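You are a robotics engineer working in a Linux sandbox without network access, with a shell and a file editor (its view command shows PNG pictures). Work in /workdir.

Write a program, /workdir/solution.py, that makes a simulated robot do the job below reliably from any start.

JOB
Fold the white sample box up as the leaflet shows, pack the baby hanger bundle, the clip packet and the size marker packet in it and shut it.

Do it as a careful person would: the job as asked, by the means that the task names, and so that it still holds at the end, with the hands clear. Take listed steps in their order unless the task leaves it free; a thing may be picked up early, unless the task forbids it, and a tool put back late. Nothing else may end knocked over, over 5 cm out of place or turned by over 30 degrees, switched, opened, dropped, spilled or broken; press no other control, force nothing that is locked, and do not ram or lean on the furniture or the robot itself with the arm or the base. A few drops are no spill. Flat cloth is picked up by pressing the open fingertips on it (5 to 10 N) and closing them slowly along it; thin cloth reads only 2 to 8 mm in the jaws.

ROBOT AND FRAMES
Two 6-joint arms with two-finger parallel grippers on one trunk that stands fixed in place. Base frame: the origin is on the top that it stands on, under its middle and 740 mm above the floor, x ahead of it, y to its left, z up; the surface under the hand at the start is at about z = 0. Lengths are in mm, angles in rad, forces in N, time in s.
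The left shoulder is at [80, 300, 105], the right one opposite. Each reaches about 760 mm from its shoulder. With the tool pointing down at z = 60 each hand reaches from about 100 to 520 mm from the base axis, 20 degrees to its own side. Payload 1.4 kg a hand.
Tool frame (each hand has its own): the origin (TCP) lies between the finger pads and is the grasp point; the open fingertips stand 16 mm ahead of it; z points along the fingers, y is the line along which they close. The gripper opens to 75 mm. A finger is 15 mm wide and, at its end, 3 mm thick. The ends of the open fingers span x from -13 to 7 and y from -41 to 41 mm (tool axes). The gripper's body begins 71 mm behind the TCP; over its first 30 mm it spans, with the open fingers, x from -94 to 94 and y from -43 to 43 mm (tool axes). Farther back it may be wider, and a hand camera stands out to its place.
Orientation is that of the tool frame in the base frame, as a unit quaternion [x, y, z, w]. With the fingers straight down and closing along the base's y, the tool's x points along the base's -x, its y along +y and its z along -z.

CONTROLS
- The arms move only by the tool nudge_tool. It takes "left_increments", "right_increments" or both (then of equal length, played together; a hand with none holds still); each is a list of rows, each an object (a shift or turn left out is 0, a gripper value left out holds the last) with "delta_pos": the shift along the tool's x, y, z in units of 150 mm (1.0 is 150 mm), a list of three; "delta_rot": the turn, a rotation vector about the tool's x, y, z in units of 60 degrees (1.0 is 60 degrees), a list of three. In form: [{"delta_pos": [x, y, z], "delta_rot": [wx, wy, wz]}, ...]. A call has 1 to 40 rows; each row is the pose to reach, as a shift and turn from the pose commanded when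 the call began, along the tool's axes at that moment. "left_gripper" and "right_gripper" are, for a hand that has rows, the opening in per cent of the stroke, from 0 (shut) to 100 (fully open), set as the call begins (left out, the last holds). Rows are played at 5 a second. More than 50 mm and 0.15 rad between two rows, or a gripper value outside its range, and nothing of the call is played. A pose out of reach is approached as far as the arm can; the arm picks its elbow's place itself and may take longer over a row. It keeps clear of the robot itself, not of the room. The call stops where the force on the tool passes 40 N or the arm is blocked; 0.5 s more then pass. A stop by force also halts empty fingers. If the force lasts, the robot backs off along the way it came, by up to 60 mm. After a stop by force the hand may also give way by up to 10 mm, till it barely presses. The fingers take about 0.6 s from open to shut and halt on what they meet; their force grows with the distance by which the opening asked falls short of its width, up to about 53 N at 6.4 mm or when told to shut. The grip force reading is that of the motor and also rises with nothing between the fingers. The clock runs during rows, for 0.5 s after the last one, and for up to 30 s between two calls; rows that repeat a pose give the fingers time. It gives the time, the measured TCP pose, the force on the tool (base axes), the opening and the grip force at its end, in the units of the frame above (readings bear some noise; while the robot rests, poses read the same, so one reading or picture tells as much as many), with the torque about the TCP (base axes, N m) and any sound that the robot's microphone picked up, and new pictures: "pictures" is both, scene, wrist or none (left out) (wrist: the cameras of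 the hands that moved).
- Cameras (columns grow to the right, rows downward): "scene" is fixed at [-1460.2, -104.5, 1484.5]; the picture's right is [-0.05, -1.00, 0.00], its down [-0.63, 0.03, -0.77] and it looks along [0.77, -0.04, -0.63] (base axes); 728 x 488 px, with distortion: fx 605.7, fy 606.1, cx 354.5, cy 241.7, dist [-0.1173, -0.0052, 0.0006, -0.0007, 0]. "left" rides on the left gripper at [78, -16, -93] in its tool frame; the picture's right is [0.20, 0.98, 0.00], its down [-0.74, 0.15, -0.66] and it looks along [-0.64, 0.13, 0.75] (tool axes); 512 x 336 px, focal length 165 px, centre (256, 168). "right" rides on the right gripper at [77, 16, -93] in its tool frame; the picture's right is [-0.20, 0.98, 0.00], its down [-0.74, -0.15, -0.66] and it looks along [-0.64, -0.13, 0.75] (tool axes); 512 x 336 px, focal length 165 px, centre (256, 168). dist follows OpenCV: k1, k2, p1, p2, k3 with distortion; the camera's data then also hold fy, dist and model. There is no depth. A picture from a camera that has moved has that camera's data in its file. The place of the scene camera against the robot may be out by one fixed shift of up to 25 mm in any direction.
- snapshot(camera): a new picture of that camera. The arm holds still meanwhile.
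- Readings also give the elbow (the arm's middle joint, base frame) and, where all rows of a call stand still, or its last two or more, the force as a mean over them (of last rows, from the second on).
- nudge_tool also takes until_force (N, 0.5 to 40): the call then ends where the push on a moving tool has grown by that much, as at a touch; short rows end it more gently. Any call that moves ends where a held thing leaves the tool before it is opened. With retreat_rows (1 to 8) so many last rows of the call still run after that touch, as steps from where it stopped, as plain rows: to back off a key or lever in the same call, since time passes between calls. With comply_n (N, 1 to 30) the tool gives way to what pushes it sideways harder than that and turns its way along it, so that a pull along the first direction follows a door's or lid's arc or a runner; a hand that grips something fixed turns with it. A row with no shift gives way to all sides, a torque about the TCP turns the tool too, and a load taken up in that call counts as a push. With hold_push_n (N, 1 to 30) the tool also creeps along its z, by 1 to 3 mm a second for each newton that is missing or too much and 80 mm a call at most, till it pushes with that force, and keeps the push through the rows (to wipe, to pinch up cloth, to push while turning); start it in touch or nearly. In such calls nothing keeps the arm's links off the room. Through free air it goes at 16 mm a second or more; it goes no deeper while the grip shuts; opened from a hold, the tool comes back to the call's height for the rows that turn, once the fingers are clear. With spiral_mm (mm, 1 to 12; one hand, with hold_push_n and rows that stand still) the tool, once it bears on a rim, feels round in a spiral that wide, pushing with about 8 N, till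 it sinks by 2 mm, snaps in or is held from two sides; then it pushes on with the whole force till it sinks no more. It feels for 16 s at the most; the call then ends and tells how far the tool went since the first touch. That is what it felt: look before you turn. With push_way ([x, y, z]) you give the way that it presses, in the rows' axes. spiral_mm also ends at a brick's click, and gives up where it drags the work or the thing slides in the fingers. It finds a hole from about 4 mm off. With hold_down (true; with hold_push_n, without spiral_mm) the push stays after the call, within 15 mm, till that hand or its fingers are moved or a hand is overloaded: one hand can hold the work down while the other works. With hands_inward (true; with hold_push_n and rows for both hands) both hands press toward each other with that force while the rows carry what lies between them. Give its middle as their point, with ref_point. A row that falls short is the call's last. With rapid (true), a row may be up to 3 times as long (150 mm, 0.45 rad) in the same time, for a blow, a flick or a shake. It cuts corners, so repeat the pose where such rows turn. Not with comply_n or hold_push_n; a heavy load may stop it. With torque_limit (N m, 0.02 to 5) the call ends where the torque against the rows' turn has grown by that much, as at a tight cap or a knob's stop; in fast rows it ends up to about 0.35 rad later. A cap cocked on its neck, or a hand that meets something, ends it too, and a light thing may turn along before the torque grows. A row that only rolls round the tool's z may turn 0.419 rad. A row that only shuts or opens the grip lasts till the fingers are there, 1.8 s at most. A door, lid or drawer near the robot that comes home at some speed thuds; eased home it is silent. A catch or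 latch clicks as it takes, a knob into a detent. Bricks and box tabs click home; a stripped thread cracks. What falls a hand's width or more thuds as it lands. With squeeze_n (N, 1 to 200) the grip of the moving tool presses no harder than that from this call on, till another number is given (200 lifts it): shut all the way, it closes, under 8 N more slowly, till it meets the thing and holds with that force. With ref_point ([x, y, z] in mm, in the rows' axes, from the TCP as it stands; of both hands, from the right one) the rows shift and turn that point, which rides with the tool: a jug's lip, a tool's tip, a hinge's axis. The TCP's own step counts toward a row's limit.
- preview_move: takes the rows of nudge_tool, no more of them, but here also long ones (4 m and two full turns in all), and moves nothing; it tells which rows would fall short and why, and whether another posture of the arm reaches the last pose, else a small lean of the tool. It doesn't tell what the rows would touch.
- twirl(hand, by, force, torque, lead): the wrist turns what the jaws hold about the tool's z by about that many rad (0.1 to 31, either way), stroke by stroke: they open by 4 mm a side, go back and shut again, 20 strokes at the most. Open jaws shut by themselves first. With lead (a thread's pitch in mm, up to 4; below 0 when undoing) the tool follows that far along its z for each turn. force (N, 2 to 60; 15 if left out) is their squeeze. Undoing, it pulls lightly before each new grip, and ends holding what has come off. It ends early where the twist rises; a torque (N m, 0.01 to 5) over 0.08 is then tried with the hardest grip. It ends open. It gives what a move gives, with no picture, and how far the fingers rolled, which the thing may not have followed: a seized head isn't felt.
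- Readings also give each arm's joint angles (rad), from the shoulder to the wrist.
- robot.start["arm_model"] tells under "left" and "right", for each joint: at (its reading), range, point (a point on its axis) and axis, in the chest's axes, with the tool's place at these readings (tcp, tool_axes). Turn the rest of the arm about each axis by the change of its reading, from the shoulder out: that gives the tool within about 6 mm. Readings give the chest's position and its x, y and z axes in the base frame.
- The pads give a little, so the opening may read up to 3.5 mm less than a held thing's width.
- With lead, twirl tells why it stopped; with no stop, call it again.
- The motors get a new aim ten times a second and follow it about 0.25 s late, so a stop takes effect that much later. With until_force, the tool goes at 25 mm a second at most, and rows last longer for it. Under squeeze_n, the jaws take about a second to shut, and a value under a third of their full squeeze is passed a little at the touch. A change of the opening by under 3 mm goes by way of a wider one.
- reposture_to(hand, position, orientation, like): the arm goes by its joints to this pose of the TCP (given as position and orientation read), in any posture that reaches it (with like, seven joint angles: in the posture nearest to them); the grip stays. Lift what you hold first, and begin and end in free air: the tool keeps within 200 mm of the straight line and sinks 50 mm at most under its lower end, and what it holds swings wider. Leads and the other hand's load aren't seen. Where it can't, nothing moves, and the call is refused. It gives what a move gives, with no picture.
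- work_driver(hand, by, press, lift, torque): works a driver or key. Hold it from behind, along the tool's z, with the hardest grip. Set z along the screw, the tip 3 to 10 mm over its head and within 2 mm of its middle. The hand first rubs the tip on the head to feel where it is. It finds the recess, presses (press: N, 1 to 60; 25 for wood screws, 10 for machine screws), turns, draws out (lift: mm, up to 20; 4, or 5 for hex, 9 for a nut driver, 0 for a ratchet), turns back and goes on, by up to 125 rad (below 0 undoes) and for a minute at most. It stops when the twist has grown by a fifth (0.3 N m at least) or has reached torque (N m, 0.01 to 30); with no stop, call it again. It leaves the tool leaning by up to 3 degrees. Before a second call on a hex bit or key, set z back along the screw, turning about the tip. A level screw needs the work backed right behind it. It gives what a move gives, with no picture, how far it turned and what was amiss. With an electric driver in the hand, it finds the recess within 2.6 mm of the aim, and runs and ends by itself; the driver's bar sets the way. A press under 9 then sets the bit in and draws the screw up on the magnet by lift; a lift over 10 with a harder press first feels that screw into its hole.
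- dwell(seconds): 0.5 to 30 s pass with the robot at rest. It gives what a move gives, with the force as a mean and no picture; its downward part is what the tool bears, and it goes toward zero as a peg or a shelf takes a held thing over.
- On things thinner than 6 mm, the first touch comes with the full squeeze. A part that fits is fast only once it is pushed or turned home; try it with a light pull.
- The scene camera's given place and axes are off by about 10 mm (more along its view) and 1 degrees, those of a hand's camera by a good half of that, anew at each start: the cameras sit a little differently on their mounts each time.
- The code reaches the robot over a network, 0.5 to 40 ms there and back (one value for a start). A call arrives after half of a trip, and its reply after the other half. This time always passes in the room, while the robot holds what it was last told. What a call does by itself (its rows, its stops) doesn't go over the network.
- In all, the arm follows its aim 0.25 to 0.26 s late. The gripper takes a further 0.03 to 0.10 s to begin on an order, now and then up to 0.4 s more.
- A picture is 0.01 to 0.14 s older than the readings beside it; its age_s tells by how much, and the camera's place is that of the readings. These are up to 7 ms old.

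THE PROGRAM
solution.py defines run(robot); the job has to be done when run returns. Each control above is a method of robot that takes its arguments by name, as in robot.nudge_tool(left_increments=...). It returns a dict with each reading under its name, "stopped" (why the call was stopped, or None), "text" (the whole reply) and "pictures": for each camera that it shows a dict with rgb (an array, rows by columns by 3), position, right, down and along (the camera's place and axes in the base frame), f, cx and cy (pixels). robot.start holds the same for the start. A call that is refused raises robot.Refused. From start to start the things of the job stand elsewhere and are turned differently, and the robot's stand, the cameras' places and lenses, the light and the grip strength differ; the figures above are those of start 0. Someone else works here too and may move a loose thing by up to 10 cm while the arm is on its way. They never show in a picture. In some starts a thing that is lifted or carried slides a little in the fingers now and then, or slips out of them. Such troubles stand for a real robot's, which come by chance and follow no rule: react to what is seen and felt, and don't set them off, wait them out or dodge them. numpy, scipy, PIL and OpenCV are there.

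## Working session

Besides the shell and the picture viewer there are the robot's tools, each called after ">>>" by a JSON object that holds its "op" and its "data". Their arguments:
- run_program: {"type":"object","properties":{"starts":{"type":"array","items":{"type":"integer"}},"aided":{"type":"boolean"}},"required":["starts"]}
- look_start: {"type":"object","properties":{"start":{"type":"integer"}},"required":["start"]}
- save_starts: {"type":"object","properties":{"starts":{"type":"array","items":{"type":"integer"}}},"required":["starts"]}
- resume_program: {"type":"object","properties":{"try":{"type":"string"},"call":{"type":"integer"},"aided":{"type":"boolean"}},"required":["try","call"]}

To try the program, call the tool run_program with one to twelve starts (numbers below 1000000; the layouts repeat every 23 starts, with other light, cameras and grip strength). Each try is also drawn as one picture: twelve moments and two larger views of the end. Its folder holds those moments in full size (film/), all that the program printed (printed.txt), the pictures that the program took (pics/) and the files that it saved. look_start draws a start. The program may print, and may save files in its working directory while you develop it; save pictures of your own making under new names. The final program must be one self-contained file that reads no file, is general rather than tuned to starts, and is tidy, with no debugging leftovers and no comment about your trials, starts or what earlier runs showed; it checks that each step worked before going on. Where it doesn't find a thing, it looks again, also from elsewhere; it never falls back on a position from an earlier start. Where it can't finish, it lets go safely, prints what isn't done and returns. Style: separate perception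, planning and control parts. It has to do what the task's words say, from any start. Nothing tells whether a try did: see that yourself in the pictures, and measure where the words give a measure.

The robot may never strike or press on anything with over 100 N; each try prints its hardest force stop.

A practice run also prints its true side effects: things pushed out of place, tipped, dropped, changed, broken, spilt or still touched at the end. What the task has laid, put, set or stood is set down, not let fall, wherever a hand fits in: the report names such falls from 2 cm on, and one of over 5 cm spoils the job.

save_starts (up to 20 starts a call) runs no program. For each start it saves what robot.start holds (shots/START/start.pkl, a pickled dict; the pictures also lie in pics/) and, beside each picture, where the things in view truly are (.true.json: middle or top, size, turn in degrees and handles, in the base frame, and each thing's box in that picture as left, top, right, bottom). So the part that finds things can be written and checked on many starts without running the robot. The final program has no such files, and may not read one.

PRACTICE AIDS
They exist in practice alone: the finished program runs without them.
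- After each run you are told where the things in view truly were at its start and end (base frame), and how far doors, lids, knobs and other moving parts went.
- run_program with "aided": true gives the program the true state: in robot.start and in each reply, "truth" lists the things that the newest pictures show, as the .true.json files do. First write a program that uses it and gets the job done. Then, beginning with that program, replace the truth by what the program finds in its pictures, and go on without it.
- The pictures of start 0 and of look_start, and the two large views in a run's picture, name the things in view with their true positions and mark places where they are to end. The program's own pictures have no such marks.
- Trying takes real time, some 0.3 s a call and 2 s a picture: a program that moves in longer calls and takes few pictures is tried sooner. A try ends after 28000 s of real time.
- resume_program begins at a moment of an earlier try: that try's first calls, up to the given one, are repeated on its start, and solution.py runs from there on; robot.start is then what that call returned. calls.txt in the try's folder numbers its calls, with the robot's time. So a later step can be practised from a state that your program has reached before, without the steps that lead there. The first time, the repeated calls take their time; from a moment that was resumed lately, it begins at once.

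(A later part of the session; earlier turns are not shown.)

```bash
cd /workdir && wc -l src/*.py exp/*.py && cat dev.sh
```

```text
   402 src/a_geometry.py
   494 src/b_perception.py
   685 src/c_planning.py
   191 src/d_control.py
   154 src/e_looking.py
   334 src/f_skills.py
   183 src/g_job.py
   111 exp/core.py
    44 exp/dbg.py
   136 exp/dev.py
    23 exp/e1.py
    12 exp/e2.py
    17 exp/e3.py
    69 exp/fake.py
    20 exp/fast.py
   370 exp/lib.py
     2 exp/s1.py
    40 exp/x1.py
    13 exp/x10.py
    18 exp/x11.py
     4 exp/x12.py
     4 exp/x13.py
     4 exp/x14.py
     4 exp/x15.py
     7 exp/x16.py
     9 exp/x17.py
    16 exp/x18.py
    15 exp/x19.py
    39 exp/x2.py
    12 exp/x20.py
    12 exp/x21.py
     6 exp/x22.py
    10 exp/x23.py
    14 exp/x24.py
     4 exp/x25.py
    11 exp/x3.py
    14 exp/x4.py
     6 exp/x5.py
    17 exp/x6.py
     8 exp/x7.py
     9 exp/x8.py
     3 exp/x9.py
  3546 total
#!/bin/sh
# usage: dev.sh "python statements for CFG" [experiment file]
cd /workdir; cat src/[a-g]_*.py exp/dev.py $2 > solution.py; echo "CFG.update($1)" >> solution.py; python3 -m py_compile solution.py
```

```bash
cd /workdir && cat src/g_job.py
```

```text
# ======================================================================================
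# The job
# ======================================================================================

FRONT_PLACE = work_place(497, -85, 47)
BACK_PLACE = work_place(520, -65, 50)
WING_PLACE = work_place(700, -85, 50)
TUCK_PLACE = work_place(600, -45, 30)
PACKING_PLACE = work_place(570, -40, 30)
CLOSING_PLACE = work_place(390, -15, 33)
PARKING_PLACE = work_place(130, 160, 0)


class Job:
    def __init__(self, rig):
        self.rig, self.world = rig, rig.world
        self.eyes = Eyes(rig)
        self.hands = Hands(rig, self.eyes)

    def steps(self):
        return [('find the box and the things', self.find_all), ('make room for the box', self.make_room),
                ('fold the sides up', self.fold_sides), ('crease the inner wall', self.crease_inner_wall),
                ('fold the front ears in', self.fold_front_ears), ('fold the front wall up', self.fold_front_wall),
                ('roll the inner wall over', self.lock_front), ('fold the back ears in', self.fold_back_ears),
                ('fold the wings', self.fold_wings), ('fold the tuck', self.fold_tuck),
                ('fold the back wall up', self.fold_back_wall), ('pack the things', self.pack),
                ('shut the lid', self.shut)]

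    def angle(self, name):
        return unrolled(self.world.box, name).angles[name]

    def until(self, done, action, check, tries):
        """Repeat an action, and a look at what it did, till a condition holds."""
        for _ in range(tries):
            if done():
                return
            try:
                action()
            except Failure as trouble:
                print(f'trying again, as {trouble}')
                self.hands.let_go()
            check()
        if not done():
            raise Failure(f'{tries} tries did not do it')

    def fold(self, name, least, action, tries, watch=()):
        """Repeat an action till a crease is seen to be folded by an angle."""
        spans = dict.fromkeys(watch, 20) | {name: 60}
        self.until(lambda: self.angle(name) >= least, action, lambda: self.eyes.look(spans), tries)

    def bring(self, wanted, actions):
        """Slide the box to where some actions are in reach."""
        world = self.world
        goal = choose_place(world, world.box, wanted, actions)
        self.until(lambda: np.all(np.less(gap(world.box.place, goal), (16, 5))), lambda: self.hands.slide(goal),
                   self.eyes.look, 8)

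    def find_all(self):
        self.eyes.survey()
        for name in ITEMS:
            if not self.eyes.spot(name, self.eyes.surveyed):
                self.eyes.search(name)

    def footprints(self):
        """The box as it lies and at the places where it will lie next, each with a margin."""
        box, later = self.world.box, dict.fromkeys(SIDES + FRONT, 90.0)
        if box.angles['back wall'] > 10:
            return [(box.folded({'back wall': 0.0}), 15.0)]
        if box.angles['front wall'] < 45:
            return [(box, 15.0), (Box(FRONT_PLACE), 35.0)]
        return [(box, 15.0), (Box(WING_PLACE, later), 50.0), (Box(TUCK_PLACE, later), 40.0)]

    def move_item(self, name, targets):
        """One move that brings a thing to one of the targets, or else nearer to the right hand."""
        world, arms = self.world, self.rig.arms
        start = world.items[name]
        if targets and transfer_choice(world, 'right', name, start, targets).best(world, alone=True)[0] < 2 * POOR:
            self.hands.rest(arms['left'])
            return self.hands.transfer(arms['right'], name, targets)
        sights = [card_sight(view, world.errors) for view in self.eyes.surveyed if view.hand]
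        spots = parking_places(world, sights, name, self.footprints(), PARKING_PLACE)
        costs = {hand: transfer_choice(world, hand, name, start, spots).best(world, alone=True)[0] for hand in HANDS}
        hand = min(HANDS, key=lambda each: min(costs[each], 2 * POOR) + np.linalg.norm(start[:3, 3] - ARM_BASE[each]) / 50)
        self.hands.rest(arms[other_hand(hand)])
        if costs[hand] < 2 * POOR:
            return self.hands.transfer(arms[hand], name, spots)
        return self.hands.drag(arms[hand], name)

    def make_room(self, fetch=False):
        """Park the things that lie in the box's way; with fetch also those that the box would cut off."""
        def clear(name):
            points = self.world.item_points(name)
            beyond_box = apply(inverse(self.world.box.place), points)[:, 1].max() < -100
            return not (fetch and beyond_box) and all(box_distance(points, box).min() > margin - 10
                                                      for box, margin in self.footprints())

        for name in ITEMS:
            self.until(lambda: clear(name), lambda: self.move_item(name, []), lambda: None, 6)
        self.hands.rest(self.hands.left)

    def lift(self, name, least, second_top=55):
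        self.fold(name, least, lambda: self.hands.stroke(name, 60 if self.angle(name) < 15 else second_top), 6)

    def fold_sides(self):
        """Lift the sides that are in reach, so that the box can be slid by them to where the rest is in reach."""
        costs = {name: stroke_choice(self.world.box, name).best(self.world)[0] for name in SIDES}
        for name in sorted(SIDES, key=costs.get):
            if costs[name] <= max(1.0, min(costs.values())):
                self.lift(name, 48)
        self.bring(FRONT_PLACE, sides_choices)
        for name in SIDES:
            self.lift(name, 48)
            self.fold(name, 84, lambda: self.hands.bend_side(name), 3)

    def crease_inner_wall(self):
        self.bring(FRONT_PLACE, front_choices)
        self.fold('inner wall', 54, lambda: self.hands.stroke('inner wall', 60), 6)

    def pinned(self, action, *arguments):
        self.hands.pin()
        action(*arguments)

    def fold_ears(self, names):
        for name in names[::-1]:
            self.fold(name, 79, lambda: self.pinned(self.hands.bend_ear, name), 5)

    def fold_front_ears(self):
        self.eyes.look(dict.fromkeys(FRONT_EARS, 30))
        self.fold_ears(FRONT_EARS)

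    def fold_front_wall(self):
        self.fold('front wall', 12, lambda: self.pinned(self.hands.break_front), 3, ['inner wall'])
        self.fold('front wall', 38, lambda: self.pinned(self.hands.raise_front), 3, ['inner wall'])

    def lock_front(self):
        self.fold('front wall', 82, lambda: self.pinned(self.hands.roll_inner_wall), 4)

    def fold_back_ears(self):
        self.eyes.look(dict.fromkeys(BACK_EARS, 30))
        self.bring(BACK_PLACE, lambda box: ears_choices(box, BACK_EARS) + [pin_choice(box)])
        self.fold_ears(BACK_EARS)
        self.hands.rest(self.hands.left)

    def fold_wings(self):
        self.make_room(fetch=True)
        self.bring(WING_PLACE, lambda box: [choice(box, name) for name in WINGS for choice in (stroke_choice, wing_choice)])
        for name in WINGS[::-1]:
            self.lift(name, 46)
            self.fold(name, 86, lambda: self.hands.bend_wing(name), 3)

    def fold_tuck(self):
        self.bring(TUCK_PLACE, lambda box: [stroke_choice(box, 'tuck')])
        self.lift('tuck', 45, 40)

    def fold_back_wall(self):
        self.bring(PACKING_PLACE, lambda box: [tip_choice(box)])
        self.fold('back wall', 22, self.hands.tip, 3)

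    def packed(self, name):
        points = apply(inverse(self.world.box.place), self.world.item_points(name))
        return np.all(np.abs(points[:, :2]) < (110, 88))

    def pack(self):
        for name in ITEMS:
            self.until(lambda: self.packed(name),
                       lambda: self.move_item(name, [self.world.box.place @ shift(z=CARD) @ place for place in PACKED[name]]),
                       lambda: None, 7)

    def shut(self):
        pass


def run(robot):
    job = Job(Rig(robot, World()))
    steps = job.steps()
    for index, (_, step) in enumerate(steps):
        try:
            step()
        except Failure as trouble:
            print(f'Gave up, as {trouble}. Not done: {", ".join(what for what, _ in steps[index:])}.')
            break
```

```bash
cd /workdir && cat src/f_skills.py
```

```text
# ======================================================================================
# Control: what the hands do to the box and the things
# ======================================================================================

TOUCH = 4.0


class Hands:
    """Single actions. Each ends with the hand clear of the box, and notes what it expects to have done."""

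    def __init__(self, rig, eyes):
        self.rig, self.eyes, self.world = rig, eyes, rig.world
        self.left, self.right = rig.arms['left'], rig.arms['right']

    def choose(self, choice):
        cost, option = choice.best(self.world)
        if cost >= 1000:
            raise Failure(f'the {choice.hand} hand cannot reach where it is needed')
        return option

    def approach(self, tool, opening):
        self.right.travel(tool, opening)
        self.eyes.glance('right')

    def expect(self, angles):
        self.world.box = self.world.box.folded(angles)

    def pinch(self, most=8.0, squeeze=FULL_SQUEEZE):
        """Shut the right hand on card."""
        self.right.stay(opening=0, squeeze=squeeze, hold=3 if squeeze == FULL_SQUEEZE else 5)
        if self.right.opening > most:
            raise Failure('the jaws did not shut on the card')

    def back_off(self, arm):
        """Let go of whatever a hand holds or presses on, and draw it back."""
        if arm.pushing:
            arm.stay()
        if arm.tool[2, 3] < 110:
            arm.stay(opening=min(STROKE, arm.opening + 22), hold=2)
            ways = [shift(z=up) @ arm.aim @ shift(z=-back) for up, back in ((25, 45), (0, 50), (0, 30), (0, 10))]
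            arm.move(next((way for way in ways if joint_margin(joints_for(arm.hand, way)) > 2), arm.aim), speed=70)

    def let_go(self):
        """After a trouble: draw the hands back as far as they will go. A fingertip on the flat lid may stay."""
        for arm in (self.right, self.left):
            if arm is self.right or arm.opening > 2 or arm.tool[2, 3] > 30:
                with contextlib.suppress(Failure):
                    self.back_off(arm)

    def lift_off(self, arm):
        if arm.pushing:
            arm.stay()
        if arm.tool[2, 3] < 40:
            arm.move(shift(z=35) @ arm.aim)

    def rest(self, arm):
        if travel_cost(rest_posture(arm.hand), arm.goal) > 0.05:
            self.lift_off(arm)
            arm.travel(rest_posture(arm.hand), STROKE)

    def pin(self):
        """The left hand presses on the flat lid and stays there."""
        arm, box = self.left, self.world.box
        if not arm.pushing:
            spot, pitch = self.choose(pin_choice(box))
            tool = reaching('left', apply(box.place, (*spot, CARD)), pitch)
            if gap(tool, arm.tool)[0] > 20:
                self.lift_off(arm)
                arm.travel(shift(z=30) @ tool, 0)
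                arm.move(tool, speed=50, push=(-TOUCH * Z, FINGERTIP))
            arm.stay(push=(-PIN_FORCE * Z, FINGERTIP), hold=1)

    def persist(self, action, *arguments, **options):
        """Go on with a move of the right hand that ends only because card slides along its fingers."""
        for _ in range(3):
            try:
                return action(*arguments, **options)
            except Slipped:
                self.pin()
        return action(*arguments, **options)

    def lift_edge(self, style, crease, length):
        """The first, short stroke on flat card, whose edge the outer fingertip barely overlaps. Tells if it held."""
        arm, tilt, last, opening = self.right, -2.7, 0.0, min(STROKE, length + 12)
        arm.move(style.stroking(crease, tilt, opening), speed=50, push=style.pressing(TOUCH, opening), opening=opening)
        for _ in range(6):
            # Both fingertips must bear, or the outer one misses the edge.
            arm.move(style.stroking(crease, tilt, opening), push=style.pressing(PRESS, opening), hold=1)
            force, moment = crease[:3, :3].T @ arm.force, 1000 * crease[:3, :3].T @ arm.moment
            balance = (moment[0] - FINGERTIP[2] * force[1]) / max(force[2], 5.0) / (opening / 2 + 1.5)
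            if -0.7 < balance < 0.55 or last * balance < 0:
                break
            tilt, last = tilt + 0.7 * np.sign(balance), balance
        push = style.pressing(PRESS, length)
        arm.move(style.stroking(crease, tilt, length + 2), opening=length - 16, squeeze=17, push=push, hold=5)
        arm.move([style.stroking(crease, angle, length + 2) for angle in (2, 8, 25)], spin=25, push=push, hold=6)
        held = arm.opening > length - 12
        arm.stay(push=style.pressing(TOUCH, length))
        arm.move(style.stroking(crease, 25, STROKE), opening=STROKE, push=style.pressing(2, STROKE), hold=1)
        return held

    def stroke(self, name, top):
        """Lift a lying panel: one fingertip presses by the crease, the other takes the edge, and the hand rolls."""
        arm, box = self.right, unrolled(self.world.box, name)
        style, crease, now = self.choose(stroke_choice(box, name)), box.crease(name), box.angles[name]
        length, tilt = PANELS[name].length, 0
        span = length * cosd(now)
        opening = min(STROKE, span + 20)
        self.approach(shift(z=22 + length * sind(now)) @ style.stroking(crease, 0, opening), opening)
        if now < 6:
            any(self.lift_edge(style, crease, length) for _ in range(2))
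        arm.move(style.stroking(crease, 0, opening), speed=50, push=style.pressing(TOUCH, opening), opening=opening)
        push = style.pressing(PRESS, span)
        arm.stay(push=push)
        arm.move(style.stroking(crease, 0, span + (2 if now < 15 else -8)), opening=0, squeeze=17, push=push, hold=4)
        if now < 15:
            tilt = 20
            arm.move([style.stroking(crease, angle, span + 2) for angle in (8, tilt)], spin=25, push=push)
        while tilt < top and arm.opening > 12:
            tilt = min(top, tilt + 20)
            arm.move(style.stroking(crease, tilt, arm.opening + 2, -1), spin=25, push=push)
        if arm.opening > 12:
            self.rig.wait(2)
            arm.stay(push=style.pressing(TOUCH, span))
        else:
            tilt = -12
            arm.move(style.stroking(crease, tilt, 3), push=(-TOUCH * Z, FINGERTIP))
        opening = min(STROKE, arm.opening + 24)
        arm.move(style.tool(crease, -3, 5, tilt, opening), opening=opening, hold=1)
        arm.move([style.tool(crease, -5, 25, 0.7 * tilt, opening), style.tool(crease, -8, length + 20, 0, opening)])
        self.world.box = box.folded({name: 32 if now < 15 else max(now + 5, 55)})

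    def take_panel(self, style, name, radius):
        """Grip a raised panel with the fingers in line with it. Gives the angle at which it is then held."""
        box, length = self.world.box, PANELS[name].length
        now, crease = box.angles[name], box.crease(name)
        angle = max(now, min(now + 22, 72))
        self.approach(style.holding(crease, angle, length + 24), 34 + 2 * length * sind(angle - now) / 1.5)
        self.right.move(style.holding(crease, angle, radius), speed=60)
        self.pinch()
        return angle

    def leave_panel(self, style, name, angle):
        self.expect({name: angle})
        self.right.stay(opening=24, hold=1)
        self.right.move(style.holding(self.world.box.crease(name), angle, PANELS[name].length + 28))

    def bend_side(self, name):
        """Fold a raised side far over, so that it stands upright when it has sprung back."""
        arm, crease = self.right, self.world.box.crease(name)
        style = self.choose(side_choice(self.world.box, name))
        first = self.take_panel(style, name, SIDE_GRIP)
        over = SIDE_OVER + (6 if first > 76 else 0)
        arm.move([style.holding(crease, first + share * (over - first), SIDE_GRIP, 4 * share)
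                  for share in np.linspace(0.2, 1, 5)], push=(-3 * Z, FINGERTIP), hold=1)
        self.rig.wait(8)
        arm.move([style.holding(crease, angle, SIDE_GRIP) for angle in np.linspace(over, 86, 4)[1:]])
        self.leave_panel(style, name, 86)

    def bend_wing(self, name):
        arm, crease = self.right, self.world.box.crease(name)
        style = self.choose(wing_choice(self.world.box, name))
        first = self.take_panel(style, name, WING_GRIP)
        arm.move([style.holding(crease, angle, WING_GRIP) for angle in np.linspace(first, 90 + WING_TILT, 5)[1:]],
                 spin=25, push=(-3 * Z, FINGERTIP))
        arm.move(wing_pressed(style, crease), opening=WING_OPENING, speed=25, push=(-9 * Z, FINGERTIP), hold=3)
        self.rig.wait(6)
        arm.move([style.holding(crease, angle, WING_GRIP) for angle in (135, 115, 95)])
        self.leave_panel(style, name, 91)

    def bend_ear(self, name):
        arm, box = self.right, self.world.box
        way, now = self.choose(ear_choice(box, name)), box.angles[name]
        first, final = now + way.askew, way.end == EAR_OVER
        self.approach(way.tool(box, name, now, -14, way.askew), 40 + way.askew)
        arm.move(way.tool(box, name, now, 30, way.askew), speed=60)
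        arm.move(way.tool(box, name, first), opening=0, hold=3)
        arm.move([way.tool(box, name, angle) for angle in np.linspace(first, way.end + 2, 8)[1:]], hold=1)
        if final:
            self.rig.wait(4)
        rest = max(ear_rest(way.end), first)
        arm.move([way.tool(box, name, angle) for angle in np.linspace(way.end, rest, 4)[1:]])
        arm.stay(opening=20, hold=1)
        arm.move(way.tool(box, name, rest, -16))
        self.expect({name: rest})

    def break_front(self):
        """Bend the front wall's crease for the first time, as in a stroke."""
        arm, box = self.right, self.world.box
        style, crease, inward = self.choose(break_choice(box)), box.crease('front wall'), box.place[:3, 1]
        self.approach(style.tool(crease, 30, 72, 0, STROKE), STROKE)
        arm.move([style.tool(crease, y, z, 0, STROKE) for y, z in ((28, 25), (5, 10))], 60, push=(1.5 * inward, FINGERTIP))
        arm.move(style.tool(crease, -7, 1.5, 0, STROKE), speed=40, push=(2 * inward - 2 * Z, FINGERTIP))
        push = style.pressing(PRESS + 1, 63)
        arm.stay(push=push)
        arm.move(style.stroking(crease, 0, 63), opening=0, squeeze=16, push=push, hold=6)
        for tilt, hold in ((19, 0), (31, 0), (42, 12)):
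            if arm.opening > 48:
                arm.move(style.stroking(crease, tilt, arm.opening + 2), spin=25, push=push, hold=hold)
        if arm.opening > 48:
            arm.move(style.stroking(crease, 20, arm.opening + 2), push=style.pressing(8, 63))
        arm.stay(push=style.pressing(2, 63))
        arm.move(style.tool(crease, -3, 4, 18, STROKE), opening=STROKE, hold=2)
        arm.move([style.tool(crease, 5, 12, 10, STROKE), style.tool(crease, 22, 95, 5, STROKE)])
        self.expect({'front wall': 20})

    def raise_front(self):
        """Stand the front wall up against the ears by its inner wall."""
        arm, box = self.right, self.world.box
        style, steps, force = self.choose(front_choice(box)), front_raising(box), np.zeros(3)
        self.approach(holding_front(style, box, *steps[0], 66), 60)
        arm.move(holding_front(style, box, *steps[0]), speed=60)
        self.pinch()
        for step in steps[1:]:
            force = arm.follow(holding_front(style, box, *step), force, 6, speed=50, spin=25)
        arm.stay(push=(force, FINGERTIP))
        self.rig.wait(6)
        arm.move([holding_front(style, box, 68, 126), holding_front(style, box, 48, 112)], speed=50)
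        arm.stay(opening=24, hold=1)
        arm.move(holding_front(style, box, 48, 112, 72))
        self.expect({'front wall': 47, 'wall top': 8, 'inner wall': 56})

    def roll_inner_wall(self):
        """Push the inner wall over the ears, squeeze the double wall and press on it till the tabs click home."""
        arm, box = self.right, self.world.box
        style, crease, force = self.choose(roll_choice(box)), box.crease('front wall'), np.zeros(3)
        first, *tools = rolling_tools(style, box)
        self.approach(first, ROLL_OPENING)
        for tool in tools:
            force = self.persist(arm.follow, tool, force, 14, style.inner(ROLL_OPENING), speed=50, hold=1)
        for width, height, tilt in ((31, 48, -4), (26, 41, -3), (21, 35, -2), (16, 30, -1), (10, 27, 0)):
            force = self.persist(arm.follow, style.tool(crease, 1.5 - width, height, tilt, width), force, 16,
                                 style.inner(width), speed=25, opening=width if width > 10 else 0, hold=2)
        clicks = self.rig.clicks
        for _ in range(3 if apply(arm.tool, FINGERTIP)[2] < 42 and arm.opening < 24 else 0):
            arm.stay(opening=24, hold=1)
            arm.move([straddling(style, box, 24, 25, 0.2), straddling(style, box, 24, 27, 1)], speed=60)
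            self.persist(arm.move, straddling(style, box, 10, 25, 1), opening=0, squeeze=10, hold=8)
            self.persist(arm.move, straddling(style, box, 10, 18, 1), hold=1)
            for push, hold in ((18, 3), (26, 3), (32, 18)):
                self.persist(arm.stay, push=(-push * Z, PALM), hold=hold)
            self.persist(arm.stay, opening=10.2, squeeze=10, push=(-32 * Z, PALM), hold=6)
            self.persist(arm.move, shift(z=9) @ arm.aim, hold=1)
            if self.rig.clicks >= clicks + 2:
                break
        arm.stay(opening=40, hold=2)
        arm.move(shift(z=65) @ arm.aim)
        latched = {name: 89.5 for name in FRONT + FRONT_EARS + SIDES}
        self.expect(latched if self.rig.clicks > clicks else {'front wall': 55, 'wall top': 25, 'inner wall': 75})

    def take_wall(self, style, name):
        box = self.world.box
        self.approach(wall_tool(style, box, name, 84), 36 + max(0.0, 72 - box.angles[name]))
        self.right.move(wall_tool(style, box, name), speed=60)
        self.pinch(*((16, 25) if name == 'front wall' else ()))

    def leave_wall(self, style, name):
        self.right.stay(opening=28, hold=1)
        self.right.move(wall_tool(style, self.world.box, name, 86))

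    def slide(self, goal):
        """Slide the box by one of its sides toward a place, as far as one grip will take it."""
        box = self.world.box
        self.rest(self.left)
        name, style, route = plan_carry(self.world, box, box_route(self.world, box, goal))
        self.take_wall(style, name)
        self.right.move([wall_tool(style, box.moved(place), name) for place in route], speed=70, spin=20, hold=1)
        self.world.box = box.moved(route[-1])
        self.leave_wall(style, name)

    def tip(self):
        """Bend the back wall's crease by tipping the box up on it."""
        arm, box = self.right, self.world.box
        style, angles = self.choose(tip_choice(box)), np.linspace(0, TIP_ANGLE, 7)
        self.take_wall(style, 'front wall')
        tools = [wall_tool(style, box.tipped(angle), 'front wall') for angle in angles]
        arm.move(tools[1:], speed=70, push=(-4 * Z, FINGERTIP))
        self.rig.wait(6)
        arm.move(tools[-2::-1], speed=70, hold=1)
        self.expect({'back wall': 32})
        self.leave_wall(style, 'front wall')

    def hover(self, arm, name, targets, dislikes):
        """Go above a thing and look at it, till the hand stands right for it. Gives the grip and the target."""
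        world = self.world
        for _ in range(4):
            before = world.items[name]
            style, index = self.choose(transfer_choice(world, arm.hand, name, before, targets, dislikes))
            arm.travel(item_tool(style, name, before, HOVER), item_opening(name))
            self.eyes.check(arm.hand, name)
            if np.all(np.less(gap(before, world.items[name]), (14, 12))):
                return style, targets[index]
        raise Failure(f'the {name} does not stay where it is seen')

    def transfer(self, arm, name, targets, dislikes=None):
        """Pick a thing up and set it down at one of the targets."""
        world, item = self.world, ITEMS[name]
        style, target = self.hover(arm, name, targets, dislikes)
        start = world.items[name]
        arm.move([item_tool(style, name, start, 35), item_tool(style, name, start)], speed=70, hold=1)
        arm.stay(opening=0, squeeze=25, hold=6)

        def check_hold():
            if not item.width / 2 - 1.5 < arm.opening < item.width + 12:
                raise Failure(f'the {name} is not in the hand')

        check_hold()
        arm.move(item_tool(style, name, start, HOVER), speed=90)
        check_hold()
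        load = apply(inverse(item_tool(style, name, np.eye(4))), outline_points(item.shape, 40.0) * (1, 1, 0))
        arm.travel(item_tool(style, name, target, HOVER), load=load)
        check_hold()
        world.items[name] = target
        arm.move(item_tool(style, name, target), speed=60, hold=1)
        arm.stay(opening=arm.opening + 13, hold=2)
        arm.move(item_tool(style, name, target, HOVER), speed=90)
        arm.stay(opening=STROKE, hold=1)
        self.eyes.check(arm.hand, name)

    def drag(self, arm, name):
        """Draw a thing nearer that lies too far off to be gripped."""
        world = self.world
        self.eyes.inspect(arm.hand, name)
        way, *slant = self.choose(drag_choice(world, arm.hand, name))
        top = apply(world.items[name], (0, ITEMS[name].grip_y, ITEM_HEIGHT))
        arm.travel(reaching(arm.hand, top + 45 * Z, *slant), 0)
        arm.move(reaching(arm.hand, top, *slant), speed=50, push=(-2 * Z, FINGERTIP))
        arm.move([reaching(arm.hand, top + share * way, *slant) for share in (0.5, 1)], speed=60,
                 push=(1.5 * unit(way) - 4 * Z, FINGERTIP))
        arm.move(reaching(arm.hand, top + way + 55 * Z, *slant))
        world.items[name] = shift(*way) @ world.items[name]
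        self.eyes.inspect(arm.hand, name)
```

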